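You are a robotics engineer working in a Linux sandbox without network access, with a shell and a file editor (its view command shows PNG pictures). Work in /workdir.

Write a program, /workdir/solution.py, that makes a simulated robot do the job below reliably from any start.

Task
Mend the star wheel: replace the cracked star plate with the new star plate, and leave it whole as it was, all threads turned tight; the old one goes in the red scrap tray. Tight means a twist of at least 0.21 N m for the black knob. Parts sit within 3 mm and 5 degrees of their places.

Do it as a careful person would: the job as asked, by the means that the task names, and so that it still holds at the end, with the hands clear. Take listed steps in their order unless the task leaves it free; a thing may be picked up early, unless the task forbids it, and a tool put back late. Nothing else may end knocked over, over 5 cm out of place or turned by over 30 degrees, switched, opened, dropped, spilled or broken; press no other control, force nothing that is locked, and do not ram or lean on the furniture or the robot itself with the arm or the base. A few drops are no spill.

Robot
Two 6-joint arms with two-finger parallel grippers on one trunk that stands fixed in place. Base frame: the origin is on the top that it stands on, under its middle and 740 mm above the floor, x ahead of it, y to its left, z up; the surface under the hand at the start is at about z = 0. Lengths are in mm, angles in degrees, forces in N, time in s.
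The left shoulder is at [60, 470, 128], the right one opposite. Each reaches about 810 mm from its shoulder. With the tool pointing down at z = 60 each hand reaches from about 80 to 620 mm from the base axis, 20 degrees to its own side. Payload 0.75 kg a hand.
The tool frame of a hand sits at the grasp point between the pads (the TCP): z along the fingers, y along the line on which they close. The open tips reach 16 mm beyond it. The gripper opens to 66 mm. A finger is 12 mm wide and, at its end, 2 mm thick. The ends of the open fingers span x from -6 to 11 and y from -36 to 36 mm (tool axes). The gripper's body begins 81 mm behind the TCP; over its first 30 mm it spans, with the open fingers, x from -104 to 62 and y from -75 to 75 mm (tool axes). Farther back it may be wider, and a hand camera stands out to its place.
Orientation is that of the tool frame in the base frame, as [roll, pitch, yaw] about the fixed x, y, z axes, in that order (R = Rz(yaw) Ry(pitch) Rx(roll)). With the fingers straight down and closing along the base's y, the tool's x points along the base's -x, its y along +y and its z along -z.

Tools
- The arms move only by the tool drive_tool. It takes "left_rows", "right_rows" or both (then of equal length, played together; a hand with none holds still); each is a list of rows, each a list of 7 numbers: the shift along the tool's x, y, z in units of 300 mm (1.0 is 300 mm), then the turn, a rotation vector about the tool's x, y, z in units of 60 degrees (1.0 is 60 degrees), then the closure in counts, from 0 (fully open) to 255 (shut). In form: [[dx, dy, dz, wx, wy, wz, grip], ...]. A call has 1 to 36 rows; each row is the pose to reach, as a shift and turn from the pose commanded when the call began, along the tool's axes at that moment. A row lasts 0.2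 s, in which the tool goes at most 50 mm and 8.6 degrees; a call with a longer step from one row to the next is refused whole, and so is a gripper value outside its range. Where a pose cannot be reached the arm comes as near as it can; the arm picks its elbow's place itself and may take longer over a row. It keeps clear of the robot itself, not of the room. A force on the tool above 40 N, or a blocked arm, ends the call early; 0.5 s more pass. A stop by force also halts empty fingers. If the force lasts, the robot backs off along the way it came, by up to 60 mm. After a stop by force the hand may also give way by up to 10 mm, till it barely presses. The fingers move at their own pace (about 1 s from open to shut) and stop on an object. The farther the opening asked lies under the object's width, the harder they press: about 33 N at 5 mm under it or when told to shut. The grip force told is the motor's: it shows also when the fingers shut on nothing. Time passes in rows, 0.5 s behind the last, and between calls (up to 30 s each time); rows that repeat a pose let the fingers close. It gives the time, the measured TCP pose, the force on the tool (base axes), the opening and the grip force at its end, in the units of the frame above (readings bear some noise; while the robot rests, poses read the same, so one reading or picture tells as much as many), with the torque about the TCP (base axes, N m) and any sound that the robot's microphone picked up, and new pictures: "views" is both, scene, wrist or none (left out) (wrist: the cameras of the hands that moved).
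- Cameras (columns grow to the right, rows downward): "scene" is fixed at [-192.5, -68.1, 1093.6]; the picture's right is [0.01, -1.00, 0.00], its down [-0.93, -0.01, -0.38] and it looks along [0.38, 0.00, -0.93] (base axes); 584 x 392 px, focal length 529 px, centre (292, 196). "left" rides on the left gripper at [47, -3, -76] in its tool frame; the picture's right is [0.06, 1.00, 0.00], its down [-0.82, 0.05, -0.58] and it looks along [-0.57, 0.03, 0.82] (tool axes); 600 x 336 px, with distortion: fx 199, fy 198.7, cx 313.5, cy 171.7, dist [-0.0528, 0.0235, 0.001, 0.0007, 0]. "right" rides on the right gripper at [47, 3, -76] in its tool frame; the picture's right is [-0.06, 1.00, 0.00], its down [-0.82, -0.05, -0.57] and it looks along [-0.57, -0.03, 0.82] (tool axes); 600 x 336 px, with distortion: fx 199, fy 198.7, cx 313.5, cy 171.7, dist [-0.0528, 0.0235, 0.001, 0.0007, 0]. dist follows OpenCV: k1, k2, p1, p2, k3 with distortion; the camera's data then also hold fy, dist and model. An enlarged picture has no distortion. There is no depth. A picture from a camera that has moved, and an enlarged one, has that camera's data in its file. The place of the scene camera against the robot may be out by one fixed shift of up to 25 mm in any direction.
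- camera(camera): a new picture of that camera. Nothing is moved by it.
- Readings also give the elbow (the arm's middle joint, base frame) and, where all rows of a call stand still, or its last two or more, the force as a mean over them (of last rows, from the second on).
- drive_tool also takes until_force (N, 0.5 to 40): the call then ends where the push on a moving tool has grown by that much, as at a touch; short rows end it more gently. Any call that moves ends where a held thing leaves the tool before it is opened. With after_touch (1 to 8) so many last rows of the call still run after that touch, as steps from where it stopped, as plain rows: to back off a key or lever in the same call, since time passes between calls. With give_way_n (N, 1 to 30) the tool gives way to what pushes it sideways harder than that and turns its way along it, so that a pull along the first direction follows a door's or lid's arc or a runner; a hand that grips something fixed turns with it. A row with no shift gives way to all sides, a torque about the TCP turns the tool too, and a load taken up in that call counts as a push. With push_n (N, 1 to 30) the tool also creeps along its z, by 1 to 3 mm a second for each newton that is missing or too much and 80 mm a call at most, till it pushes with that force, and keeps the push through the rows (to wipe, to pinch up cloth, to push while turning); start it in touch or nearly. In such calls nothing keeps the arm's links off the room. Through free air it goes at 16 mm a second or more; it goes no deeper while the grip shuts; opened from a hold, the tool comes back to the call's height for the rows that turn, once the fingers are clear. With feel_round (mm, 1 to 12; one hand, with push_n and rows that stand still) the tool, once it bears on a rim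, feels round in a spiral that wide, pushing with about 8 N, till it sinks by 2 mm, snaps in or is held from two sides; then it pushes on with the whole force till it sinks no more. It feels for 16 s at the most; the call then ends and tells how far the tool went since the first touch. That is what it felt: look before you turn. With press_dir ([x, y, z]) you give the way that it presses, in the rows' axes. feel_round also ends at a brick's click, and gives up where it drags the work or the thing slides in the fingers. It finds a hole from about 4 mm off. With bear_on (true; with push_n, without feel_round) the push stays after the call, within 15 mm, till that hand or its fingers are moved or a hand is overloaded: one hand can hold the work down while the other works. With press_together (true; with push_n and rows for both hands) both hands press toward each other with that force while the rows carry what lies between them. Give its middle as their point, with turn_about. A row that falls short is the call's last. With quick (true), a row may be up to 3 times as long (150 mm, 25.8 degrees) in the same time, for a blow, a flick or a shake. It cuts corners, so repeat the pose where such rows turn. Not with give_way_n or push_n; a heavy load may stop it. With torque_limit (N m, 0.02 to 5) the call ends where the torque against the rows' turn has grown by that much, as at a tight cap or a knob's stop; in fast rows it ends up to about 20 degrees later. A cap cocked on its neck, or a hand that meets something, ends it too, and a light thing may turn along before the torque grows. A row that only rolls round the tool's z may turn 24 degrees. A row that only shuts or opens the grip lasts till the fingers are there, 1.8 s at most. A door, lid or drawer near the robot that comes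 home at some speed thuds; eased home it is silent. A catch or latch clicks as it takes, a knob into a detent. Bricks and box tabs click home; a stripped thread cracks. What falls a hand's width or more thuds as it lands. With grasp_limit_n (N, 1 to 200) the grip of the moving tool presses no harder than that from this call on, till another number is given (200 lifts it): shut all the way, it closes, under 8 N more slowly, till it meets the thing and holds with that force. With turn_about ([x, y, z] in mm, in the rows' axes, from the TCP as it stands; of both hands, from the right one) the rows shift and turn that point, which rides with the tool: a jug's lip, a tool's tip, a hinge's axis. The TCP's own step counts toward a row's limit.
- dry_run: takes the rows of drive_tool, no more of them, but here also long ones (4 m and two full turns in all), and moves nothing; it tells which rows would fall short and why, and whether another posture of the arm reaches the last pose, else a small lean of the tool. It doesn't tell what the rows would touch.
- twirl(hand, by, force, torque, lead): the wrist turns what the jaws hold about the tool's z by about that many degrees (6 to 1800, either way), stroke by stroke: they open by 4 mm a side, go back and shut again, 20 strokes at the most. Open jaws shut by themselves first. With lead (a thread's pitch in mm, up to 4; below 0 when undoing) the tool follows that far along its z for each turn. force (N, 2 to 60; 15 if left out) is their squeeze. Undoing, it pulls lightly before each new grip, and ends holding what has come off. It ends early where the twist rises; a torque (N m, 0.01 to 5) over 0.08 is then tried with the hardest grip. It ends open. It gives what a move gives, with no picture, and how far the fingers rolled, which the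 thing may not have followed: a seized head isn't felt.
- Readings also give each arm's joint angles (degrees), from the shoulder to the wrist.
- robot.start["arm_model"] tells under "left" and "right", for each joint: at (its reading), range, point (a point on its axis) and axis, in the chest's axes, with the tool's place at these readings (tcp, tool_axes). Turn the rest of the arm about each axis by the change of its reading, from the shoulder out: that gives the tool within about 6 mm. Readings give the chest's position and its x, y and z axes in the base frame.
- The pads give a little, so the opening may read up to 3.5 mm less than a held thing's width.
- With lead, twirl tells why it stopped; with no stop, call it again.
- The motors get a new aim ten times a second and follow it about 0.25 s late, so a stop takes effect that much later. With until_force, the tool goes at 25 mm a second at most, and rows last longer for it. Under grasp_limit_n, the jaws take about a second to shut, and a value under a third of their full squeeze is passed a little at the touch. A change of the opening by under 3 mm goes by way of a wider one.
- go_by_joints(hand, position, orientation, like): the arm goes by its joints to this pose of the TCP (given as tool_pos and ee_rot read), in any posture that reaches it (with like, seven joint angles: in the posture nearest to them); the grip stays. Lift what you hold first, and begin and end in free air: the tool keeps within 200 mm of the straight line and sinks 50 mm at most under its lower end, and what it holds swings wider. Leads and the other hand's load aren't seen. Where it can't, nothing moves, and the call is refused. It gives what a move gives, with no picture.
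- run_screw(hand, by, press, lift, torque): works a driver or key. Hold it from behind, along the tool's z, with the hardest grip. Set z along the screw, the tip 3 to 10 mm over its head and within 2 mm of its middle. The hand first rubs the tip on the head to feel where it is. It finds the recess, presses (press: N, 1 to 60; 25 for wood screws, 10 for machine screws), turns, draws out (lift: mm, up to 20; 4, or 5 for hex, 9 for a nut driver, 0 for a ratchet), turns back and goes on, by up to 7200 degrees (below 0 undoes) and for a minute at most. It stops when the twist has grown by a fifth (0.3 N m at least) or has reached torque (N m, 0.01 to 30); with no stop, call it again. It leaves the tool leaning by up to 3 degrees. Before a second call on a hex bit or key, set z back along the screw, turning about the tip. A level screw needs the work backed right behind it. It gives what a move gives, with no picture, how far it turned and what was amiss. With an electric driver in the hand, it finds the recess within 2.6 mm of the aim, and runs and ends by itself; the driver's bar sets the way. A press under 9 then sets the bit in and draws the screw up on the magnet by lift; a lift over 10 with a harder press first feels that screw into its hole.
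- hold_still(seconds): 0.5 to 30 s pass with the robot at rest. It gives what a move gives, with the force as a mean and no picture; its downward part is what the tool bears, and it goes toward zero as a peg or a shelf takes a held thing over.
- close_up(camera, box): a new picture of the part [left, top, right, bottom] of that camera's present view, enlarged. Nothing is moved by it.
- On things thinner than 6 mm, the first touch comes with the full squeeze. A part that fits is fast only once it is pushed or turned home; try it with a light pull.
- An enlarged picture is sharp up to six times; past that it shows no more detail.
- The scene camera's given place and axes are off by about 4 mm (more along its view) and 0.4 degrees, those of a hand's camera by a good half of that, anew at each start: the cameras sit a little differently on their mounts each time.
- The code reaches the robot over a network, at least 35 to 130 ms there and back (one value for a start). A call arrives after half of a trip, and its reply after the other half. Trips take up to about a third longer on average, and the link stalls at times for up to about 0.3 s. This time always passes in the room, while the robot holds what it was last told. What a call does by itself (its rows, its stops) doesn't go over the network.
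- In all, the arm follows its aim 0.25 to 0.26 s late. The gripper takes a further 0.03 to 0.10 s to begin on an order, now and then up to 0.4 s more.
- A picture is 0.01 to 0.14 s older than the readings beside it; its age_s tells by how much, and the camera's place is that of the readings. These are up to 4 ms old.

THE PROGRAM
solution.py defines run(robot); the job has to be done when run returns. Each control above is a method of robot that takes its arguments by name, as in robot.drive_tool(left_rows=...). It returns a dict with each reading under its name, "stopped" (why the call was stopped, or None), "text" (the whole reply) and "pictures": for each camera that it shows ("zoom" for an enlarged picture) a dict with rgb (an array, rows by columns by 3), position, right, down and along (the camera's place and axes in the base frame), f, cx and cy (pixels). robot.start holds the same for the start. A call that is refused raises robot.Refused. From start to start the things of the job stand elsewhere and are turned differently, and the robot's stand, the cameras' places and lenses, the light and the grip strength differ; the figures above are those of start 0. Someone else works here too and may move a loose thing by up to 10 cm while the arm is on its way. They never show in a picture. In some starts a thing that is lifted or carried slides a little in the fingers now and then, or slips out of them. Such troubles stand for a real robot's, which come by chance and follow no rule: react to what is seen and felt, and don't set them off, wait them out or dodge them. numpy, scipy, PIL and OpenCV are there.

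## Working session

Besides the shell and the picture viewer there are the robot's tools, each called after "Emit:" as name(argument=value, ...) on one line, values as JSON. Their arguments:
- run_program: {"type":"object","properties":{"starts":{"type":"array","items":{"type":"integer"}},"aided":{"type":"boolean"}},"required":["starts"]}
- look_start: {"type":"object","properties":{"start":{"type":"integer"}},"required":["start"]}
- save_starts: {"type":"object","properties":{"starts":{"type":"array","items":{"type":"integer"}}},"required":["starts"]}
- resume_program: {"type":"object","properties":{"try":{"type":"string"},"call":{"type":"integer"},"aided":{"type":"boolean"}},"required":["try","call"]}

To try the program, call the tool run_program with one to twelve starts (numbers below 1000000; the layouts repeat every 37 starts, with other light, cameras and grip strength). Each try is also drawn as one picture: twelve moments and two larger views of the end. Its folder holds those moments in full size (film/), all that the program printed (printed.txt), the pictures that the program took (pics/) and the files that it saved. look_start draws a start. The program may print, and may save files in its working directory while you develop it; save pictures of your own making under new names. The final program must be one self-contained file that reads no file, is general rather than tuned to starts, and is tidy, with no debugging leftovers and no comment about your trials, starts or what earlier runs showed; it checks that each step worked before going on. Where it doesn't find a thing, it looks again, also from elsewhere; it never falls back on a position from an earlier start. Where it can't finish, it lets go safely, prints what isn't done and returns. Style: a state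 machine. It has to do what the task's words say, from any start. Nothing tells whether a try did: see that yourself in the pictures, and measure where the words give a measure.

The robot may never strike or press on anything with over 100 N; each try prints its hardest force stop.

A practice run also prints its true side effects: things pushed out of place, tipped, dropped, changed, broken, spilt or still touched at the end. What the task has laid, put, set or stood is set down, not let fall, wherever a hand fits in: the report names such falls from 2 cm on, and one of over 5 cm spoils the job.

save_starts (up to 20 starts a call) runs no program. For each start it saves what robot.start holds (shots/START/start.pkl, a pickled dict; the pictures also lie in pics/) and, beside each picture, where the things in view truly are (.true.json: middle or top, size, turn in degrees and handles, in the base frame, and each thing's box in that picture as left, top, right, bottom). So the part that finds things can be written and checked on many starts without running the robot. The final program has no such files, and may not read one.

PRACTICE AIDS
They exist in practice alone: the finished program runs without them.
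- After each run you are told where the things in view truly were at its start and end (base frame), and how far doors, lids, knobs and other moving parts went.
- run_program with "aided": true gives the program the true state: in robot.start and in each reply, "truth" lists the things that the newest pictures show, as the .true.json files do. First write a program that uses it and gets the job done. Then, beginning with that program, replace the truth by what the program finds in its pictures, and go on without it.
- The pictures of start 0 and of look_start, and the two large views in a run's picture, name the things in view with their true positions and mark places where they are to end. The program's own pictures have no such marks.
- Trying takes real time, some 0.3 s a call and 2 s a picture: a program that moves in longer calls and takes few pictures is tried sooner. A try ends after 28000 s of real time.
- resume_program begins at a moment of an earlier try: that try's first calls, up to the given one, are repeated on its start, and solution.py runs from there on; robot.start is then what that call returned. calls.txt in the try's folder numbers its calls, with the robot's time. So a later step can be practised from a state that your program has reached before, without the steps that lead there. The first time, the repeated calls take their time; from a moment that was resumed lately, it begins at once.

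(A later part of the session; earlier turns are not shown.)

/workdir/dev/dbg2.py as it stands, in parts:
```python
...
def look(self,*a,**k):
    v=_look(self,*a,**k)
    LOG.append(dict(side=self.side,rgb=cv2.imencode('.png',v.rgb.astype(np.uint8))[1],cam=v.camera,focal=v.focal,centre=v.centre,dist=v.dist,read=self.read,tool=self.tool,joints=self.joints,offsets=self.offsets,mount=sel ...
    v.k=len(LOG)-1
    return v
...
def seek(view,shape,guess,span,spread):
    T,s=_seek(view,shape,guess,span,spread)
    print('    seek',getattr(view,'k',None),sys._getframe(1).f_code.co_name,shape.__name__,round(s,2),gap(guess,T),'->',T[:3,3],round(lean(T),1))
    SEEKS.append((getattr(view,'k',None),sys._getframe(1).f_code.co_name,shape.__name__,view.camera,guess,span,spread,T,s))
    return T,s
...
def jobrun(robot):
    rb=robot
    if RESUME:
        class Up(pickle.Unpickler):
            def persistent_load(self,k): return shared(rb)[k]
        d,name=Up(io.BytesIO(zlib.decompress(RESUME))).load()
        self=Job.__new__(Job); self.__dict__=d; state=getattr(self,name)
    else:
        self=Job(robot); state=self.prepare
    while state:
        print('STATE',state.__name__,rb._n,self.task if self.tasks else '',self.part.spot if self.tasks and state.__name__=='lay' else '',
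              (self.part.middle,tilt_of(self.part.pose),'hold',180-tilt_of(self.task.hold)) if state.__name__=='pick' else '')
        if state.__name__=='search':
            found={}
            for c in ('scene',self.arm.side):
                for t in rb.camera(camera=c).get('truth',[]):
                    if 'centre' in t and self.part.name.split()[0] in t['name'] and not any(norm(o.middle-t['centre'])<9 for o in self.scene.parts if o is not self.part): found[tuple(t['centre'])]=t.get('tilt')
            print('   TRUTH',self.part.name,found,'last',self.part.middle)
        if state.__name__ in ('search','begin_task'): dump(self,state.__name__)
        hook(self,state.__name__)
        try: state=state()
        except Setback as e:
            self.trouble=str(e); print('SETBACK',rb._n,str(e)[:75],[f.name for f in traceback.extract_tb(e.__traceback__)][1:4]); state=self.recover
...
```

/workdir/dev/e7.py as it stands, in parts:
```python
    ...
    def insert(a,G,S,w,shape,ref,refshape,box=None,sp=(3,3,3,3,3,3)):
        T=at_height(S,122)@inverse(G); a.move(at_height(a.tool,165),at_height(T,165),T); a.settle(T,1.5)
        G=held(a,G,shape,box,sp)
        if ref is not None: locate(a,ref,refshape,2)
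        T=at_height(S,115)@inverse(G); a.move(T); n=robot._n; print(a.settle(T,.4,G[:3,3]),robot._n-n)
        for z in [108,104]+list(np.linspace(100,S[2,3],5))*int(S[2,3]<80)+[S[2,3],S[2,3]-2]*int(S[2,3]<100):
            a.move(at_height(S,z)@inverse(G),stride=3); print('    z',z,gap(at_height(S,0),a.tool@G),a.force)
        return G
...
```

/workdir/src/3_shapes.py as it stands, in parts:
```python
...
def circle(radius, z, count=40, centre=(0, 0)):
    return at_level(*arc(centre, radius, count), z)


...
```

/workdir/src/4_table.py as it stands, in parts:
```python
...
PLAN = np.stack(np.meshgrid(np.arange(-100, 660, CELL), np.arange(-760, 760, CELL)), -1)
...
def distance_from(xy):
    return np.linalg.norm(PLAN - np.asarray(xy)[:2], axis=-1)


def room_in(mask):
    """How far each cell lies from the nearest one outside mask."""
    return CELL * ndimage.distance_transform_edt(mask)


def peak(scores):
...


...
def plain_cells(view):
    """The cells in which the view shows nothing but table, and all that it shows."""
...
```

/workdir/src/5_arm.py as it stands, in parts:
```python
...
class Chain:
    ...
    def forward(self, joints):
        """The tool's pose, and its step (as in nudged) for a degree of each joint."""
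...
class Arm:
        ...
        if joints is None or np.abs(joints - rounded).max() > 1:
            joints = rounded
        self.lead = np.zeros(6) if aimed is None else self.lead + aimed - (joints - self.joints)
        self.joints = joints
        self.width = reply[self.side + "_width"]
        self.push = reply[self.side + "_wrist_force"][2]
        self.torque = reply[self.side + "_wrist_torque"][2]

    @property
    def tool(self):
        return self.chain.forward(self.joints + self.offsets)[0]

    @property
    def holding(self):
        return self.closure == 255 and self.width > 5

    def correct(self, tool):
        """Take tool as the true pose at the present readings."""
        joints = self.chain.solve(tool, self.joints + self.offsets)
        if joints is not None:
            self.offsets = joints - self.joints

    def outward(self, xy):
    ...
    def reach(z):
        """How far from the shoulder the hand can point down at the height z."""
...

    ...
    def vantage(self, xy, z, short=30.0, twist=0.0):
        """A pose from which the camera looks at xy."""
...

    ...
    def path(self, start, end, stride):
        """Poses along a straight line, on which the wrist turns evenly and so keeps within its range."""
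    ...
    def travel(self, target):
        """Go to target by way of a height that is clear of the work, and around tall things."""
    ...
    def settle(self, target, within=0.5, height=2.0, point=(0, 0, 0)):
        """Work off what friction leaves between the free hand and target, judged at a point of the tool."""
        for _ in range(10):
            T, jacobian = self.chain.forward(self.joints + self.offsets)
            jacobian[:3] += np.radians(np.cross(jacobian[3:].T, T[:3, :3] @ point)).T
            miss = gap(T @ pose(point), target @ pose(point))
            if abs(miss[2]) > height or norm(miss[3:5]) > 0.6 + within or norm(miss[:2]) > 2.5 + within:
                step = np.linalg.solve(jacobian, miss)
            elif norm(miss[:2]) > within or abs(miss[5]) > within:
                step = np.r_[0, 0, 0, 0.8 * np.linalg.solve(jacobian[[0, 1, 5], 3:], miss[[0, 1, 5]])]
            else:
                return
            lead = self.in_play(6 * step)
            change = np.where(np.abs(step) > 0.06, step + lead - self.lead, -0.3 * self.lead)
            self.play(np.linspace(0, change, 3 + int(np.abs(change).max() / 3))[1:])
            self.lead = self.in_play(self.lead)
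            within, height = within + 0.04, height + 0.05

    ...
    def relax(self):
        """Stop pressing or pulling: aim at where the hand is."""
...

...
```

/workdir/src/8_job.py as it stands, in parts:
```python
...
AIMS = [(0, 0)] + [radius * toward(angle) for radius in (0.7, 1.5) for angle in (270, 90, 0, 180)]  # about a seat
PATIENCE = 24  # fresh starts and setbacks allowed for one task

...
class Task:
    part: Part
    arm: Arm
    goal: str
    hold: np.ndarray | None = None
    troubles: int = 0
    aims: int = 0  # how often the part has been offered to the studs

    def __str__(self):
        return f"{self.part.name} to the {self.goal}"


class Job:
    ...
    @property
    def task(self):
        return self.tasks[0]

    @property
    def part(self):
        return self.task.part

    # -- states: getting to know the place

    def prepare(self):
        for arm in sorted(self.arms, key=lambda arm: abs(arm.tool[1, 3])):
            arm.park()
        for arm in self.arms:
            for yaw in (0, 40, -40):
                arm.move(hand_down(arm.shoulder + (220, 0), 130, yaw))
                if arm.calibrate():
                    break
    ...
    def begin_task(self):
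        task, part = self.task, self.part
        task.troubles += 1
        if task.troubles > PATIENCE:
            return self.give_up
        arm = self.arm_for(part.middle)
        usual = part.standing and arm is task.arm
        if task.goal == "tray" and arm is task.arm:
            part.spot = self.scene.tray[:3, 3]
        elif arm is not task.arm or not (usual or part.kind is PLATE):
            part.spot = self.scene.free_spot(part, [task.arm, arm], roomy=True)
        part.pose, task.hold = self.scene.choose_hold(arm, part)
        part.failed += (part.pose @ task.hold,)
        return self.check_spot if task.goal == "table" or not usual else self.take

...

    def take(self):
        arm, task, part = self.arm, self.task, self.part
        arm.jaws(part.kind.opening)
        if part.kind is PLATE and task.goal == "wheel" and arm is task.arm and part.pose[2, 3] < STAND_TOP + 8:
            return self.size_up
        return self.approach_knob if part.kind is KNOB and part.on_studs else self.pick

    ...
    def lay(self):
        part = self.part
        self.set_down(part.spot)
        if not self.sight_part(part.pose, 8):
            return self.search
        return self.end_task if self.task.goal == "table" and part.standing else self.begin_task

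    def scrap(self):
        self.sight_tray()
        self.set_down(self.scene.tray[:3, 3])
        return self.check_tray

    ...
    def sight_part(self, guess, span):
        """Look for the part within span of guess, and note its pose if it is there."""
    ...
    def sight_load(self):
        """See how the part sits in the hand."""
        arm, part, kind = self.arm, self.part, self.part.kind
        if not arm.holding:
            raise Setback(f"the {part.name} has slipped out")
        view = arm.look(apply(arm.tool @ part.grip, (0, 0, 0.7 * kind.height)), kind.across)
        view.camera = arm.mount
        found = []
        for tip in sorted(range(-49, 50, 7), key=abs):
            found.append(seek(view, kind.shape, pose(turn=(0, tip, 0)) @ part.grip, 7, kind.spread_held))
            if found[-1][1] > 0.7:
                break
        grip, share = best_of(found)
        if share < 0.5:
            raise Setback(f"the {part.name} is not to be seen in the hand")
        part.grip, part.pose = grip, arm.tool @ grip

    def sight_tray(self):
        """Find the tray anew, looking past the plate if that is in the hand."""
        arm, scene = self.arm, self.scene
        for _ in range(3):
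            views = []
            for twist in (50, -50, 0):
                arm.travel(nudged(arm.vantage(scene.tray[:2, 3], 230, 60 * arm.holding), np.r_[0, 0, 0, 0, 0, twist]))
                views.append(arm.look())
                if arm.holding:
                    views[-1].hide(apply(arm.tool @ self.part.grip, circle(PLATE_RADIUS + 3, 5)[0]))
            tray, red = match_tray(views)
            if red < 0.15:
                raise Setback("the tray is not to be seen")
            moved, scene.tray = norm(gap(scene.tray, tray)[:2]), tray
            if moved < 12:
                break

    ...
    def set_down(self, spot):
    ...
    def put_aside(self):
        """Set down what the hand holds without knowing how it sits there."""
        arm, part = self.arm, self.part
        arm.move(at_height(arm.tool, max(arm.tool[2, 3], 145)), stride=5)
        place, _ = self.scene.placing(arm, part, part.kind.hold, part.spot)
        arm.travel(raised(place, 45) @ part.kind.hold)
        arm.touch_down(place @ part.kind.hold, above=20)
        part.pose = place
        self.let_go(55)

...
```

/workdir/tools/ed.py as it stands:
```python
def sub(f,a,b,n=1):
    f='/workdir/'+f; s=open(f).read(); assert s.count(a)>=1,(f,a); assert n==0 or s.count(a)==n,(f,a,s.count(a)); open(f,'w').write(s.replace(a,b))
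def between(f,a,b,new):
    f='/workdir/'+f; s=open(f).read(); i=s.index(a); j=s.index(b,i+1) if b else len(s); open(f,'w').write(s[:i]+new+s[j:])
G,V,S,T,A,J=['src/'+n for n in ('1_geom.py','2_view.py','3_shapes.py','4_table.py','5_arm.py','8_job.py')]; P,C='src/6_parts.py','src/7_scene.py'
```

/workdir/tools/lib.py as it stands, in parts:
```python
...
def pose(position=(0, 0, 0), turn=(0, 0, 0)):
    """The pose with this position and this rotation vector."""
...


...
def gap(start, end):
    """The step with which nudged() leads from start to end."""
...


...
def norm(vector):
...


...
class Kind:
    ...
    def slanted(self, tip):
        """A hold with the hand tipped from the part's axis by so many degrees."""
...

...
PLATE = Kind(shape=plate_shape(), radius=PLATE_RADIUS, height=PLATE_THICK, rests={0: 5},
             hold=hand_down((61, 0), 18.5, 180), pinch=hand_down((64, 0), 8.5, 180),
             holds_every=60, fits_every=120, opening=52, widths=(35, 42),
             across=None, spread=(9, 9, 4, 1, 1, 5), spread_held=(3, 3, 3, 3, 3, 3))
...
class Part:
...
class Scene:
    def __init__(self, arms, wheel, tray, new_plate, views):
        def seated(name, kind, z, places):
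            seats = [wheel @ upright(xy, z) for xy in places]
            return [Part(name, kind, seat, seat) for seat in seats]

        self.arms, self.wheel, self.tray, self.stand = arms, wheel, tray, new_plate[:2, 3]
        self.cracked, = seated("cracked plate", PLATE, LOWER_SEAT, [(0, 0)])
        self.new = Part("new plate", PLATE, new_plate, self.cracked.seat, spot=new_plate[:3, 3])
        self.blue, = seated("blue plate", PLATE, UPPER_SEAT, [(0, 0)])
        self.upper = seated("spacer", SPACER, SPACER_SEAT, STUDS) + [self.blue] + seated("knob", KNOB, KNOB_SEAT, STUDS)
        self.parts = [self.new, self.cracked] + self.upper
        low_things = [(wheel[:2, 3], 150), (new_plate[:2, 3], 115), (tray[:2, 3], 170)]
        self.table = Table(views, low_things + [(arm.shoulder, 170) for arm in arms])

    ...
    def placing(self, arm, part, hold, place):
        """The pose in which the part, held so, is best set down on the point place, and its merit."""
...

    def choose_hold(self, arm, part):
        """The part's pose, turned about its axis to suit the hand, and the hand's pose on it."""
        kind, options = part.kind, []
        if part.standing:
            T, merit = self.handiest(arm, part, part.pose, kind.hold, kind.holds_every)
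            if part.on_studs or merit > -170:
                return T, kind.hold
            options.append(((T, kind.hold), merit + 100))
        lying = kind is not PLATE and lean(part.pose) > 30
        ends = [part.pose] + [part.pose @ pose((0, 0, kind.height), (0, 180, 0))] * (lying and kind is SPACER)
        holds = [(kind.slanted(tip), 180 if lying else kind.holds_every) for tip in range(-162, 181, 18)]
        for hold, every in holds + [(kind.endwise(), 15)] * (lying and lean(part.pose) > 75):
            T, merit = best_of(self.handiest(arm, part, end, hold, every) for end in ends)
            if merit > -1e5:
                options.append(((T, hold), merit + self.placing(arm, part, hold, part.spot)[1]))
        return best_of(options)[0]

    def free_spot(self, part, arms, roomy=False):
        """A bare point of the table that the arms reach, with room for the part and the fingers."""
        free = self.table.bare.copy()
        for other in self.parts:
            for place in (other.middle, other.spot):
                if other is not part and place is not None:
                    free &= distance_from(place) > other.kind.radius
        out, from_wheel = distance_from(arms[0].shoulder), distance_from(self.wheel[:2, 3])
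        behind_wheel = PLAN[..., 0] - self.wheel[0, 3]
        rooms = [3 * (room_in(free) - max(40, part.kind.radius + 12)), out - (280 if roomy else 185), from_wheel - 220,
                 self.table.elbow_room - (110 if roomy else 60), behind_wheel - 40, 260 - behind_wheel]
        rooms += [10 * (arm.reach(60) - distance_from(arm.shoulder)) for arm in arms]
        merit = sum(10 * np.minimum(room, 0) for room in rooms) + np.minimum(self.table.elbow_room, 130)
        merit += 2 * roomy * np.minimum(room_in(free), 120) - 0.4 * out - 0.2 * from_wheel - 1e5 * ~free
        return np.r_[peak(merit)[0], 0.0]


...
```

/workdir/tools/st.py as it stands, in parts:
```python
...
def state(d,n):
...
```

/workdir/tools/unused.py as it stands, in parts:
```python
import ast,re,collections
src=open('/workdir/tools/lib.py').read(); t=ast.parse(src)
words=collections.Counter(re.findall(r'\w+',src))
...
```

```bash
cd /workdir && awk '/ \. 595 /{f=1} f{print} / \. 660 /{exit}' runs/032_start93/out.txt | grep -v -e IDENT -e '!!' | cut -c1-140 | head -90; python3 - <<'E'
import re,glob,numpy as np
F=[]
for f in glob.glob('/workdir/runs/02[89]*/out.txt')+glob.glob('/workdir/runs/031*/out.txt'):
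    for m in re.finditer(r' w (\S+) F \[(.*?)\]',open(f).read()):
        if float(m[1])>41: F.append(float(m[2].split(',')[2]))
F=np.array(F); print(len(F),np.percentile(F,[0,0.1,1,50,99,99.9,99.99,100]),(F>12).sum(),(F>15).sum())
E
```

```text
      . 595 864.4 l [336.76 538.81  22.4 ] tw 16 ln 0.6 w 41.7 F [2.0, -0.3, 2.6] 0.04
      . 596 865.5 l [338.26 538.75  20.94] tw 16 ln 0.5 w 41.7 F [2.4, 0.7, 1.4] -0.02
      . 597 866.7 l [336.57 537.8   20.59] tw 16 ln 0.2 w 17.8 F [0.4, -0.4, 2.2] 0.03
STATE lift 597 spacer to the wheel  
   DROP spacer to the wheel row 3 of 6
      . 599 869.8 l [337.55 537.84  47.19] tw 16 ln 0.1 w 17.6 F [1.1, 0.9, -0.8] 0.02
SETBACK 599 the held thing left the tool ['lift', 'move', 'follow']
STATE recover 599 spacer to the wheel  
      . 600 870.8 l [337.55 537.63  47.59] tw 16 ln 0.1 w 17.6 F [0.7, 0.1, -0.5] -0.01
      . 601 871.6 l [336.85 537.53  49.35] tw 16 ln 0.2 w 17.6 F [0.7, -0.3, -4.1] 0.02
      . 602 872.3 l [336.39 537.59  52.23] tw 16 ln 0.1 w 17.6 F [-0.1, -0.5, -4.6] -0.02
STATE lift 602 spacer to the wheel  
      . 603 874.3 l [337.26 537.89  81.02] tw 16 ln 0.7 w 17.6 F [-0.7, -0.5, -4.5] -0.04
    seek 170 sight_load spacer_shape 0.33 [-1.65 -0.03  0.88 -0.11 -3.53 -0.01] -> [-0.48  0.15 21.12] 3.9
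    seek 170 sight_load spacer_shape 0.37 [ 1.3  -0.03 -0.67  0.34  2.74  0.04] -> [-0.    0.15 19.57] 4.7
    seek 170 sight_load spacer_shape 0.23 [-2.98 -0.06 -1.07  0.14 -3.28 -0.01] -> [ 0.65  0.12 18.88] 3.3
    seek 170 sight_load spacer_shape 0.48 [ 3.48 -0.02 -0.31  0.09  0.37  0.02] -> [-0.28  0.16 19.62] 14.0
    seek 170 sight_load spacer_shape 0.18 [-4.99  0.08  0.45 -0.11 -1.46  0.02] -> [ 1.04  0.26 19.81] 12.2
    seek 170 sight_load spacer_shape 0.41 [ 5.88 -0.25 -1.79 -0.13 -2.61 -0.05] -> [-0.28 -0.07 17.53] 24.0
    seek 170 sight_load spacer_shape 0.19 [-5.96 -0.16 -0.52  0.04 -1.93 -0.02] -> [ 2.39  0.02 17.96] 18.7
    seek 170 sight_load spacer_shape 0.41 [ 5.15 -0.24 -1.95 -0.11 -1.72 -0.06] -> [-3.32 -0.06 16.47] 30.1
    seek 170 sight_load spacer_shape 0.14 [-7.12 -0.08 -0.02 -0.19 -2.19  0.09] -> [ 3.42  0.1  17.3 ] 25.4
    seek 170 sight_load spacer_shape 0.4 [ 4.97 -0.21 -2.13 -0.14  0.18 -0.1 ] -> [-5.68 -0.03 15.12] 35.2
    seek 170 sight_load spacer_shape 0.13 [ 0.43 -0.26 -0.07 -0.13  0.5   0.09] -> [13.   -0.08 15.84] 35.1
    seek 170 sight_load spacer_shape 0.39 [ 5.73  0.31  0.25  0.23 -2.48  0.23] -> [-6.94  0.5  16.08] 44.9
    seek 170 sight_load spacer_shape 0.22 [ 0.06  0.41  0.37 -0.08 -0.58  0.07] -> [14.48  0.59 14.63] 41.0
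    seek 170 sight_load spacer_shape 0.38 [ 0.63  0.22 -0.74  0.   -0.24  0.  ] -> [-13.88   0.41  13.43] 49.6
    seek 170 sight_load spacer_shape 0.29 [ 0.35 -0.35 -0.28  0.01 -0.4  -0.01] -> [16.4  -0.17 12.12] 48.2
SETBACK 604 the spacer is not to be seen in the hand ['lift', 'sight_load']
STATE recover 604 spacer to the wheel  
      . 605 875.5 l [337.46 537.91  81.3 ] tw 16 ln 0.8 w 17.6 F [1.9, 0.1, -1.4] 0.02
      . 606 876.3 l [336.43 537.59  82.95] tw 17 ln 0.7 w 17.6 F [0.2, 1.0, -3.7] 0.0
      . 607 877.1 l [335.35 536.95  85.22] tw 17 ln 0.5 w 17.6 F [0.7, 0.0, -3.2] -0.01
STATE lift 607 spacer to the wheel  
      . 608 879.0 l [335.31 536.86 114.62] tw 17 ln 1.2 w 17.6 F [0.4, 0.1, -3.3] -0.03
    seek 171 sight_load spacer_shape 0.39 [-1.39 -0.04  0.07  0.42 -3.9   0.02] -> [-0.22  0.14 20.31] 4.3
    seek 171 sight_load spacer_shape 0.38 [ 1.22 -0.02 -0.73  0.34 -0.1   0.05] -> [-0.08  0.17 19.5 ] 7.5
    seek 171 sight_load spacer_shape 0.27 [-2.94 -0.06 -1.19 -0.24 -3.35  0.02] -> [ 0.69  0.13 18.76] 3.3
    seek 171 sight_load spacer_shape 0.35 [ 2.92 -0.26  1.1  -0.73  0.18 -0.19] -> [-0.83 -0.08 21.02] 14.2
    seek 171 sight_load spacer_shape 0.17 [-4.69 -0.14 -0.62 -0.02 -2.21  0.  ] -> [ 1.35  0.04 18.74] 11.4
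    seek 171 sight_load spacer_shape 0.43 [ 5.71 -0.23 -1.44 -0.12 -2.57 -0.05] -> [-0.45 -0.05 17.88] 24.0
    seek 171 sight_load spacer_shape 0.18 [-5.27 -0.02 -2.2  -0.02 -1.13  0.01] -> [ 3.08  0.16 16.27] 19.5
    seek 171 sight_load spacer_shape 0.45 [ 5.03 -0.21 -1.94 -0.11 -1.67 -0.06] -> [-3.44 -0.03 16.49] 30.1
    seek 171 sight_load spacer_shape 0.13 [-6.84 -0.05 -0.65  0.03 -1.54 -0.02] -> [ 3.7   0.13 16.67] 26.1
    seek 171 sight_load spacer_shape 0.42 [-0.06 -0.02  1.07 -0.04 -0.57 -0.03] -> [-10.71   0.16  18.33] 36.0
    seek 171 sight_load spacer_shape 0.17 [ 1.17  1.99 -0.21  0.04 -0.9  -0.02] -> [13.74  2.17 15.7 ] 33.7
    seek 171 sight_load spacer_shape 0.36 [ 5.14  0.02  2.19 -0.03 -2.   -0.03] -> [-7.54  0.2  18.02] 44.4
    seek 171 sight_load spacer_shape 0.19 [ 0.66  1.91 -0.58 -0.09 -0.49  0.08] -> [15.08  2.1  13.68] 41.1
    seek 171 sight_load spacer_shape 0.36 [ 0.55  0.08 -1.03  0.19 -0.67  0.23] -> [-13.96   0.26  13.13] 50.1
    seek 171 sight_load spacer_shape 0.31 [-6.38  3.61 -0.39  0.29  1.59 -0.35] -> [ 9.67  3.79 12.  ] 50.2
SETBACK 609 the spacer is not to be seen in the hand ['lift', 'sight_load']
STATE recover 609 spacer to the wheel  
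      . 610 880.3 l [335.63 536.97 115.62] tw 17 ln 1.4 w 17.6 F [4.0, 0.7, -0.4] 0.04
      . 611 881.0 l [335.13 536.73 116.99] tw 17 ln 1.5 w 17.6 F [1.9, 0.6, -2.4] -0.02
      . 612 881.8 l [333.75 536.52 118.17] tw 17 ln 1.3 w 17.6 F [0.5, -1.0, -3.7] -0.03
STATE unload 612 spacer to the wheel  
      . 613 883.6 l [334.32 536.41 148.34] tw 17 ln 2.0 w 17.6 F [1.4, 0.1, -2.5] 0.03
      . 614 885.6 l [340.88 538.83  68.97] tw 16 ln 0.3 w 17.6 F [0.6, 0.3, 2.4] -0.02
      . 615 888.0 l [343.4  540.44  46.94] tw 16 ln 0.5 w 17.6 F [0.5, 0.1, 2.5] 0.04
SETBACK 615 stopped in row 7 (left hand): the force on the tool changed by as much as w ['unload', 'put_aside', 'touch_down']
STATE recover 615 spacer to the wheel  
      . 616 888.9 l [343.3  540.53  47.04] tw 16 ln 0.5 w 17.6 F [0.9, 0.2, 0.9] 0.02
      . 617 889.7 l [342.13 540.2   47.24] tw 16 ln 0.1 w 17.6 F [1.0, 0.6, -1.0] 0.0
      . 618 890.5 l [339.57 539.57  47.25] tw 16 ln 0.6 w 17.6 F [1.2, 0.1, -3.0] 0.0
      . 619 891.2 l [339.32 539.52  50.63] tw 16 ln 0.7 w 17.6 F [-0.6, 0.2, -4.3] -0.02
STATE lift 619 spacer to the wheel  
      . 620 893.0 l [338.22 539.68  74.8 ] tw 16 ln 0.8 w 17.6 F [0.1, -0.4, -4.0] -0.03
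    seek 172 sight_load spacer_shape 0.38 [-1.82 -0.09  0.18 -0.14 -3.1  -0.01] -> [-0.65  0.09 20.42] 3.5
    seek 172 sight_load spacer_shape 0.37 [ 1.   -0.16 -1.25 -0.54  0.71 -0.06] -> [-0.3   0.02 18.99] 6.7
    seek 172 sight_load spacer_shape 0.32 [-3.45 -0.08 -0.34  0.3  -0.56 -0.03] -> [ 0.19  0.1  19.61] 6.0
    seek 172 sight_load spacer_shape 0.5 [ 3.13 -0.06 -0.58  0.09  0.06  0.02] -> [-0.63  0.12 19.34] 14.3
    seek 172 sight_load spacer_shape 0.21 [-5.17 -0.13 -0.01 -0.14 -0.41  0.03] -> [ 0.87  0.05 19.35] 13.2
    seek 172 sight_load spacer_shape 0.48 [ 4.68 -0.06  0.86 -0.03 -2.56 -0.01] -> [-1.48  0.12 20.18] 24.0
    seek 172 sight_load spacer_shape 0.19 [-6.03 -0.31 -1.52 -0.27 -1.53  0.1 ] -> [ 2.32 -0.13 16.95] 19.1
    seek 172 sight_load spacer_shape 0.5 [ 3.94 -0.06  0.33 -0.01 -1.8  -0.01] -> [-4.52  0.12 18.75] 30.2
    seek 172 sight_load spacer_shape 0.31 [ 6.13 -0.09 -0.08  0.09  0.56 -0.05] -> [16.67  0.1  17.24] 28.2
    seek 172 sight_load spacer_shape 0.42 [ 1.2  -0.   -1.31 -0.01  0.06 -0.  ] -> [-9.45  0.18 15.94] 35.3
    seek 172 sight_load spacer_shape 0.22 [ 2.11  1.98 -0.03 -0.55 -2.17  0.35] -> [14.69  2.16 15.88] 32.4
    seek 172 sight_load spacer_shape 0.32 [ 3.43 -0.2  -2.93 -0.11 -0.33 -0.1 ] -> [-9.24 -0.02 12.9 ] 42.7
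    seek 172 sight_load spacer_shape 0.24 [ 1.44  2.16  1.07 -0.34 -1.58  0.28] -> [15.86  2.34 15.33] 40.0
    seek 172 sight_load spacer_shape 0.47 [ 4.61 -0.02 -0.03 -0.08 -2.1  -0.1 ] -> [-9.9   0.16 14.14] 51.5
    seek 172 sight_load spacer_shape 0.3 [ 0.78 -0.55 -1.09 -0.04 -0.02  0.04] -> [16.82 -0.37 11.3 ] 48.6
STATE lay 621 spacer to the wheel [338. 538.   0.] 
      . 622 894.5 l [341.04 540.27  62.51] tw 16 ln 14.7 w 17.6 F [-4.1, -0.6, -1.5] -0.03
    seek 173 sight_load spacer_shape 0.52 [ 0.51  0.12 -1.37  0.33 -0.36  0.09] -> [-0.12  0.24 17.98] 14.7
    seek 173 sight_load spacer_shape 0.52 [ 2.52 -0.24  0.5  -0.12 -1.33 -0.05] -> [-0.46 -0.12 19.62] 22.7
    seek 173 sight_load spacer_shape 0.6 [ 6.26 -1.12  4.36  0.87  3.84  0.06] -> [ 8.   -0.99 23.64] 3.6
    seek 173 sight_load spacer_shape 0.6 [-0.83 -0.12  1.53 -0.05 -0.04 -0.03] -> [-6.11  0.01 20.15] 28.4
    seek 173 sight_load spacer_shape 0.61 [ 5.84 -0.6   4.43 -0.18  0.41 -0.  ] -> [ 9.91 -0.47 23.35] 0.3
    seek 173 sight_load spacer_shape 0.54 [-2.24 -0.15  3.72 -0.12  0.28 -0.09] -> [-9.76 -0.03 21.56] 35.1
11700 [-5.5     -4.9301  -4.2     -0.3      3.5     12.1301  13.88301 15.     ] 13 0
```

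```bash
cd /workdir && python3 - <<'E'
import re,glob,numpy as np
for f in sorted(glob.glob('/workdir/runs/02[89]*/out.txt')+glob.glob('/workdir/runs/031*/out.txt')):
    by={}
    for m in re.finditer(r'seek (\d+) sight_load (\w+) (\S+) \[(.*?)\] -> \[(.*?)\] (\S+)',open(f).read()):
        by.setdefault(int(m[1]),[]).append((float(m[3]),m[2],np.array(m[4].split(),float),m[5],m[6]))
    for k,v in by.items():
        b=max(v,key=lambda x:x[0])
        if len(v)>1 or np.abs(b[2][:3]).max()>2.5: print(f.split('/')[-2],k,len(v),*b)
E
grep -h -B1 -A12 'held thing left' runs/02[89]*/out.txt runs/031*/out.txt | grep -e TRUTH | cut -c1-150
```

```text
028_start14 89 3 0.94 shape [-2.15 -0.09 -1.14  0.44 -2.96 -0.05] -60.01   0.11  26.13 4.0
028_start14 144 3 0.96 shape [-2.06  0.12 -1.24 -0.54 -4.18 -0.  ] -59.98   0.02  24.53 2.6
028_start14 145 4 0.95 shape [ 3.2  -0.17  1.29  0.39  1.84  0.1 ] -60.93  -0.15  10.58 9.6
028_start14 160 1 1.0 spacer_shape [ 0.04  0.09  2.77 -0.28  0.04  0.01]  2.99  0.04 25.07 1.8
028_start16 46 1 0.89 knob_shape [ 0.15 -0.    2.97  0.28  3.13 -0.01]  0.02 -0.08 22.57 3.6
028_start18 137 15 0.4 shape [ 6.63  3.65  2.12 -0.56  1.04  2.13] -51.66   3.17  27.98 8.4
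028_start22 173 2 0.95 shape [ 1.59 -0.2   0.39  0.62  0.83  0.19] -61.31  -0.04  13.46 6.5
028_start43 124 3 0.97 shape [-2.29  0.01 -2.96  0.22 -4.09 -0.07] -59.99   0.05  23.99 3.0
028_start43 141 1 1.0 spacer_shape [ 0.01  0.01  5.56  0.1  -0.08 -0.  ]  1.51  0.05 27.25 1.3
028_start9 134 1 0.97 shape [ 0.14  0.12  2.67 -0.32  2.8  -0.17] -59.33   0.14  22.04 3.9
029_start40 95 3 0.96 shape [-1.46  0.09  0.26 -0.29  0.58 -0.15] -61.17  -0.01   8.38 10.4
029_start40 147 1 0.98 spacer_shape [ 0.12 -0.01  3.58 -0.04  0.1   0.  ]  2.1   0.11 25.21 1.3
029_start50 149 1 1.0 spacer_shape [-0.38  0.01  2.54  0.25  1.34 -0.01]  2.25  0.09 24.   1.1
029_start57 126 1 0.97 shape [ 0.5   0.04  2.77  0.24  2.77 -0.14] -60.32  -0.    21.94 3.0
029_start57 142 1 1.0 spacer_shape [-0.22 -0.44  3.07  0.04  1.76 -0.  ]  2.78  0.17 25.12 1.8
031_start74 136 1 1.0 shape [ 0.52  0.08  2.79 -0.33  2.7  -0.1 ] -60.13   0.01  20.93 2.7
031_start74 198 3 0.91 knob_shape [-1.02 -0.12  3.55  0.26 -0.53 -0.04]  1.41  0.01 23.67 9.5
031_start81 126 1 0.96 shape [ 0.35  0.07  3.03 -0.26  2.05  0.03] -60.25   0.21  23.14 2.3
031_start81 211 3 0.97 shape [-1.85 -0.57 -3.14  0.15 -3.71 -0.08] -60.13   0.3   25.05 3.2
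031_start83 112 1 1.0 spacer_shape [ 0.23 -0.2   2.51  0.21  1.36 -0.  ]  3.45  0.04 25.31 1.3
031_start85 178 1 0.96 shape [-0.41 -0.07 -2.99 -0.02 -2.77  0.05] -60.99  -0.14  16.11 2.5
031_start89 178 3 0.96 shape [-2.21  0.12 -0.36 -0.25 -3.87  0.03] -60.03   0.21  26.17 3.5
   TRUTH knob {(422.0, 434.0, 11.0): 0} last [417.55 434.41  54.8 ]
   TRUTH knob {(256.0, 654.0, 13.0): 61} last [360.8  578.92  77.71]
   TRUTH new plate {(246.0, 325.0, 29.0): 0} last [248.34 323.64  55.24]
   TRUTH blue plate {(206.0, 149.0, 68.0): 22} last [203.58 184.62 152.47]
   TRUTH blue plate {(249.0, 449.0, 17.0): 9} last [270.45 466.53 149.14]
   TRUTH knob {(88.0, 298.0, 14.0): 90} last [291.27 489.41  54.23]
   TRUTH knob {(271.0, 146.0, 14.0): 90, (321.0, 558.0, 11.0): 0} last [269.84 569.81  68.05]
```

```bash
cd /workdir && cat > /tmp/e.py <<'E'
import sys; sys.path.insert(0,'/workdir/tools')
from ed import *
# stopover
sub(J,'''    hold: np.ndarray | None = None
''','''    hold: np.ndarray | None = None
    stopover: np.ndarray | None = None  # the point on which the part is laid on its way, to be taken anew
''')
sub(J,'''    # -- states: getting to know the place
''','''    @property
    def spot(self):
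        """The point on which the part would be laid next."""
        return self.part.spot if self.task.stopover is None else self.task.stopover

    # -- states: getting to know the place
''')
between(J,'''        usual = part.standing and arm is task.arm''','''    def take(self):''','''        direct = arm is task.arm and (part.standing or part.kind is PLATE)
        task.stopover = None if direct else self.scene.free_spot(part, [task.arm, arm], stopover=True)
        part.pose, task.hold = self.scene.choose_hold(arm, part, self.spot)
        part.failed += (part.pose @ task.hold,)
        return self.take if direct and task.goal != "table" else self.check_spot

    def check_spot(self):
        """Make sure that nothing has come to lie where the part is to be laid."""
        arm, task, part, table = self.arm, self.task, self.part, self.scene.table
        for _ in range(4):
            arm.travel(arm.vantage(self.spot, 220, 20))
            plain, shown = plain_cells(arm.look())
            taken = shown & ~plain & (distance_from(self.spot) < part.kind.radius + 12)
            taken &= distance_from(part.middle) > part.kind.radius + 20
            if taken.sum() < 25:
                break
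            table.bare &= room_in(~taken) > 15
            if task.stopover is None:
                part.spot = self.scene.free_spot(part, [arm])
            else:
                task.stopover = self.scene.free_spot(part, [task.arm, arm], stopover=True)
        return self.take

''')
sub(J,'''        part = self.part
        self.set_down(part.spot)
        if not self.sight_part(part.pose, 8):
            return self.search
        return self.end_task if self.task.goal == "table" and part.standing else self.begin_task''',
'''        task, part = self.task, self.part
        self.set_down(self.spot)
        if not self.sight_part(part.pose, 8):
            return self.search
        return self.end_task if task.goal == "table" and task.stopover is None and part.standing else self.begin_task''')
sub(J,'''        self.set_down(self.scene.tray[:3, 3])''','''        self.set_down(self.spot)''')
sub(J,'''            moved, scene.tray = norm(gap(scene.tray, tray)[:2]), tray
''','''            moved = norm(gap(scene.tray, tray)[:2])
            scene.tray, scene.cracked.spot = tray, tray[:3, 3]
''')
sub(J,'part.kind.hold, part.spot)','part.kind.hold, self.spot)')
sub(C,'''        self.new = Part(''','''        self.cracked.spot = tray[:3, 3]
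        self.new = Part(''')
sub(C,'def choose_hold(self, arm, part):','def choose_hold(self, arm, part, spot):')
sub(C,'''and the hand's pose on it."""''','''and a hold with which to lay it on spot."""''')
sub(C,'hold, part.spot)[1]','hold, spot)[1]')
between(C,'    def free_spot(',None,'''    def free_spot(self, part, arms, stopover=False):
        """A bare point of the table that the arms reach, with room for the part and the fingers.

        A stopover needs room for slanted holds too, but may lie where another part is to be laid later.
        """
        free = self.table.bare.copy()
        for other in self.parts:
            for place in (other.middle, None if stopover else other.spot):
                if other is not part and place is not None:
                    free &= distance_from(place) > other.kind.radius
        out, from_wheel = distance_from(arms[0].shoulder), distance_from(self.wheel[:2, 3])
        behind_wheel = PLAN[..., 0] - self.wheel[0, 3]
        rooms = [3 * (room_in(free) - max(40, part.kind.radius + 12)), out - (280 if stopover else 185),
                 self.table.elbow_room - (110 if stopover else 60), from_wheel - (260 if stopover else 220),
                 behind_wheel - 40, 260 - behind_wheel]
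        rooms += [10 * (arm.reach(60) - distance_from(arm.shoulder)) for arm in arms]
        merit = sum(10 * np.minimum(room, 0) for room in rooms) + np.minimum(self.table.elbow_room, 130)
        merit += 2 * stopover * np.minimum(room_in(free), 120) - 0.4 * out - 0.2 * from_wheel - 1e5 * ~free
        return np.r_[peak(merit)[0], 0.0]


''')
# body
between(C,'BODY = ','REGRIPS','''PALM = (-104, 25), (-60, 25), (-25, 75), (25, 75), (62, 25), (0, 25)
BODY = np.vstack([[(x, side * y, z) for x, y in PALM for side in (-1, 1) for z in (-81, -111, -141)]]
                 + [circle(40, z, 4)[0] for z in (-180, -220, -260)])  # with what it sweeps as it comes in
''')
# settle
sub(A,'''        for _ in range(10):
            T, jacobian = self.chain.forward(self.joints + self.offsets)
            jacobian[:3] +=''','''        for _ in range(10):
            if self.push > 16:  # the hand bears on something
                self.relax()
                return
            T, jacobian = self.chain.forward(self.joints + self.offsets)
            jacobian[:3] +=''')
# slides
sub(J,'''        found = []
        for tip in sorted(range(-49, 50, 7), key=abs):
            found.append(seek(view, kind.shape, pose(turn=(0, tip, 0)) @ part.grip, 7, kind.spread_held))''','''        found = []
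        for slip in SLIPS:
            found.append(seek(view, kind.shape, slip @ part.grip, 7, kind.spread_held))''')
sub(J,'''PATIENCE = 24''','''SLIPS = ([pose(turn=(0, tip, 0)) for tip in sorted(range(-49, 50, 7), key=abs)]
         + [pose((0, 0, z)) for z in (5, 10, 15, 20)])  # how a part may have shifted between the fingers
PATIENCE = 24''')
sub('dev/dbg2.py','self.part.spot if','self.spot if')
E
python3 /tmp/e.py && ./mk.sh dev/dbg2.py dev/drop.py && awk 'length>120' src/* ; python3 tools/unused.py; grep -n '\.spot' src/*; cat tools/st.py; cat tools/spots.py
```

```text
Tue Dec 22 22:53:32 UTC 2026
ring_shape {'eye'}
holes_shape {'eye'}
unused def __str__
set()
src/7_scene.py:21:        self.cracked.spot = tray[:3, 3]
src/7_scene.py:32:            plate.spot = np.r_[plate.pose[:2, 3], STAND_TOP * (plate.pose[2, 3] > STAND_TOP / 2)]
src/7_scene.py:33:            self.stand = plate.spot[:2] if plate.spot[2] else self.stand
src/7_scene.py:136:            for place in (other.middle, None if stopover else other.spot):
src/8_job.py:57:        return self.part.spot if self.task.stopover is None else self.task.stopover
src/8_job.py:117:            part.spot = scene.free_spot(part, [fitter])
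src/8_job.py:133:        part.pose, task.hold = self.scene.choose_hold(arm, part, self.spot)
src/8_job.py:141:            arm.travel(arm.vantage(self.spot, 220, 20))
src/8_job.py:143:            taken = shown & ~plain & (distance_from(self.spot) < part.kind.radius + 12)
src/8_job.py:149:                part.spot = self.scene.free_spot(part, [arm])
src/8_job.py:237:        self.set_down(self.spot)
src/8_job.py:244:        self.set_down(self.spot)
src/8_job.py:370:                if self.spot_plate(view, xy) if part.kind is PLATE else self.spot_small_part(view, tried, strict):
src/8_job.py:472:            scene.tray, scene.cracked.spot = tray, tray[:3, 3]
src/8_job.py:569:        place, _ = self.scene.placing(arm, part, part.kind.hold, self.spot)
import sys; sys.path.insert(0,'/workdir/tools')
from an import *
import lib,zlib,io,time
def state(d,n):
    sh=dict(rb=None,PLATE=PLATE,SPACER=SPACER,KNOB=KNOB,PH=PLATE.hold,SH=SPACER.hold,KH=KNOB.hold,Arm=Arm,Chain=Chain,Part=Part,Task=Task,Scene=Scene,Table=Table)
    class Up(pickle.Unpickler):
        def persistent_load(self,k): return sh[k]
    ns=sorted(int(f.split('_')[-1][:-2]) for f in glob.glob(f'/workdir/runs/{d}/state_*.z')); n=[x for x in ns if x>=n][0]
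    j=Job.__new__(Job); j.__dict__,name=Up(io.BytesIO(zlib.decompress(open(f'/workdir/runs/{d}/state_{n}.z','rb').read()))).load(); print(d,n,name); return j,n
if __name__=='__main__':
  for d,n,p in (('020_start12',386,(190,264)),('020_start20',355,(107,69)),('020_start13',623,(125,103))):
    j,n=state(d,n); L=loadlog(d)
    for e in [e for e in L if e['by']=='search' and e['n']>n][:4]:
        t=time.time(); l=sorted(j.scene.leads(e['v'],j.part),key=lambda l:-l[1]); print('  ',len(l),[(i,x[0],round(x[1],2)) for i,x in enumerate(l) if norm(x[0][:2]-p)<14],round(time.time()-t,1))
  for d,n in (('020_start5',700),('020_start13',790),('020_start7',380),('020_start2',520)):
    j,n=state(d,n); sc,a,p=j.scene,j.arm,j.part; p.failed=(); p.spot=sc.free_spot(p,[a,a],True)
    T,h=sc.choose_hold(a,p); H=T@h; pl2,m2=sc.placing(a,p,h,p.spot)
    print('  ',p.name,p.middle,'axis',T[:3,2],'z',H[:3,2],'y',H[:3,1],'merit',round(sc.merits(a,p,[H])[0]),'-> tilt',round(np.degrees(np.arccos(pl2[2,2]))),round(m2))
import sys; sys.path.insert(0,'/workdir/tools')
from an import *
import types,time
def build(d):
    s=int(d.split('start')[1])%37
    L=loadlog(d); vs=[e['v'] for e in L if e.get('by')=='survey'] or [e['v'] for e in L[10:20]]
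    tr=json.load(open(glob.glob(f'/workdir/shots/{s}/pics/*scene*.true.json')[0])); tr=tr if isinstance(tr,list) else tr['things']
    W=np.array([t for t in tr if t['name']=='blue star plate'][0]['centre'][:2])
    class R: start=pickle.load(open(f'/workdir/shots/{s}/start.pkl','rb'))
    arms=[Arm(R,'right'),Arm(R,'left')]
    tray,_=match_tray(vs)
    plates = [match_plate(view, upright(view.camera[:2, 3], STAND_TOP), 280) for view in vs]
    new, score = best_of((T, score * (norm(T[:2, 3] - W) > 130)) for T, score in plates)
    print(d,new[:3,3],round(score,2),[t['centre'] for t in tr if t['name']=='new star plate'])
    sc=Scene(arms,upright(W,0),tray,new,vs)
    for p in sorted(sc.upper, key=lambda part: -part.kind.radius): p.spot=sc.free_spot(p,[arms[1]])
    return sc,vs
if __name__=='__main__':
  ims=[]
  for d in sys.argv[1:]:
    sc,vs=build(d)
    M=np.zeros(PLAN.shape[:2]+(3,)); best=np.full(PLAN.shape[:2],1e9)
    for v in vs:
        im,seen=plan(v,0); dd=np.where(seen,distance_from(v.camera[:3,3]),1e9); M[dd<best]=im[dd<best]; best=np.minimum(best,dd)
    M[sc.table.bare]*=(0.75,1,0.75); M[sc.table.elbow_room==0]*=(1,.5,1); M=M.astype(np.uint8)
    px=lambda p: tuple(((p[:2]-PLAN[0,0])/CELL).astype(int).tolist())
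    for p in sc.upper:
        cv2.circle(M,px(p.spot),int(p.kind.radius/CELL),(255,0,0),1)
    a=sc.arms[1]
    print([(round(sc.handiest(a,p,p.pose,p.kind.hold,p.kind.fits_every)[1]),round(sc.placing(a,p,p.kind.hold,p.spot)[1]),setattr(p,'pose',upright(p.spot,0)))[:2] for p in reversed(sc.upper)])
    cv2.circle(M,px(sc.free_spot(sc.upper[0],[a,a],True)),4,(0,0,255),-1)
    cv2.circle(M,px(sc.free_spot(sc.upper[0],[a,sc.arms[0]],True)),4,(0,0,0),-1)
    ims.append(M[:300:-1])
  grid(ims,4)
```

```bash
cd /workdir && cat > /tmp/s.py <<'E'
import sys,os,io,contextlib; sys.path.insert(0,'/workdir/tools')
from st import *
for d in sorted(x for x in os.listdir('/workdir/runs') if x.startswith('032') or x.startswith('031')):
    seen={}
    for n in sorted(int(f.split('_')[-1][:-2]) for f in glob.glob(f'/workdir/runs/{d}/state_*.z')):
        with contextlib.redirect_stdout(io.StringIO()): j,_=state(d,n)
        if j.part.kind is PLATE or j.task.goal!='wheel' or j.part.name in seen: continue
        a=j.task.arm; sp=j.scene.free_spot(j.part,[a,a],True); p=j.part; p.failed=();p.proven=()
        m=[round(j.scene.placing(a,p,p.kind.slanted(t),sp)[1]) for t in (-108,-54,36)]
        seen[j.part.name]=(sp[:2].tolist(),m)
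    print(d,seen)
E
python3 /tmp/s.py
```

```text
031_start46 {'spacer': ([438.0, 368.0], [-319, -26, -21]), 'knob': ([338.0, 388.0], [-319, -26, -20])}
031_start74 {'spacer': ([428.0, 420.0], [-324, -39, -21]), 'knob': ([322.0, 570.0], [-323, -26, -25])}
031_start75 {'spacer': ([434.0, 404.0], [-337, -37, -30]), 'knob': ([358.0, 424.0], [-326, -29, -21])}
031_start76 {'spacer': ([432.0, 408.0], [-320, -24, -22]), 'knob': ([324.0, 376.0], [-319, -26, -20])}
031_start77 {'spacer': ([404.0, 470.0], [-337, -40, -30]), 'knob': ([404.0, 470.0], [-332, -24, -30])}
031_start78 {'spacer': ([430.0, 398.0], [-319, -33, -20]), 'knob': ([340.0, 438.0], [-320, -26, -21])}
031_start79 {'spacer': ([432.0, 414.0], [-339, -35, -31]), 'knob': ([332.0, 404.0], [-324, -25, -21])}
031_start81 {'spacer': ([434.0, 450.0], [-333, -50, -29]), 'knob': ([410.0, 458.0], [-333, -35, -28])}
031_start82 {'spacer': ([444.0, 426.0], [-341, -43, -35]), 'knob': ([340.0, 496.0], [-320, -27, -22])}
031_start83 {'spacer': ([436.0, 358.0], [-319, -26, -21]), 'knob': ([334.0, 412.0], [-323, -26, -20])}
031_start85 {'spacer': ([432.0, 334.0], [-320, -26, -22]), 'knob': ([330.0, 392.0], [-320, -25, -20])}
031_start89 {'spacer': ([314.0, 640.0], [-369, -36, -31]), 'knob': ([384.0, 480.0], [-319, -24, -22])}
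032_start84 {'spacer': ([386.0, 372.0], [-325, -26, -26]), 'knob': ([296.0, 622.0], [-331, -28, -29])}
032_start86 {'spacer': ([360.0, 442.0], [-389, -40, -28]), 'knob': ([350.0, 488.0], [-330, -26, -27])}
032_start87 {'spacer': ([436.0, 430.0], [-320, -43, -22]), 'knob': ([320.0, 578.0], [-332, -26, -31])}
032_start88 {'spacer': ([362.0, 496.0], [-326, -33, -23]), 'knob': ([332.0, 390.0], [-319, -26, -23])}
032_start90 {'spacer': ([368.0, 586.0], [-363, -36, -37]), 'knob': ([338.0, 510.0], [-320, -26, -24])}
032_start91 {'spacer': ([426.0, 448.0], [-339, -36, -34]), 'knob': ([340.0, 440.0], [-326, -32, -21])}
032_start92 {}
032_start93 {'spacer': ([288.0, 634.0], [-347, -33, -26]), 'knob': ([360.0, 634.0], [-346, -33, -30])}
032_start94 {'spacer': ([386.0, 378.0], [-322, -32, -24]), 'knob': ([324.0, 372.0], [-320, -27, -22])}
032_start95 {'spacer': ([320.0, 630.0], [-368, -32, -37]), 'knob': ([338.0, 428.0], [-326, -28, -21])}
032_start96 {'spacer': ([418.0, 446.0], [-321, -34, -21]), 'knob': ([388.0, 416.0], [-318, -25, -21])}
032_start97 {'spacer': ([338.0, 508.0], [-332, -42, -24]), 'knob': ([402.0, 466.0], [-335, -24, -30])}
```

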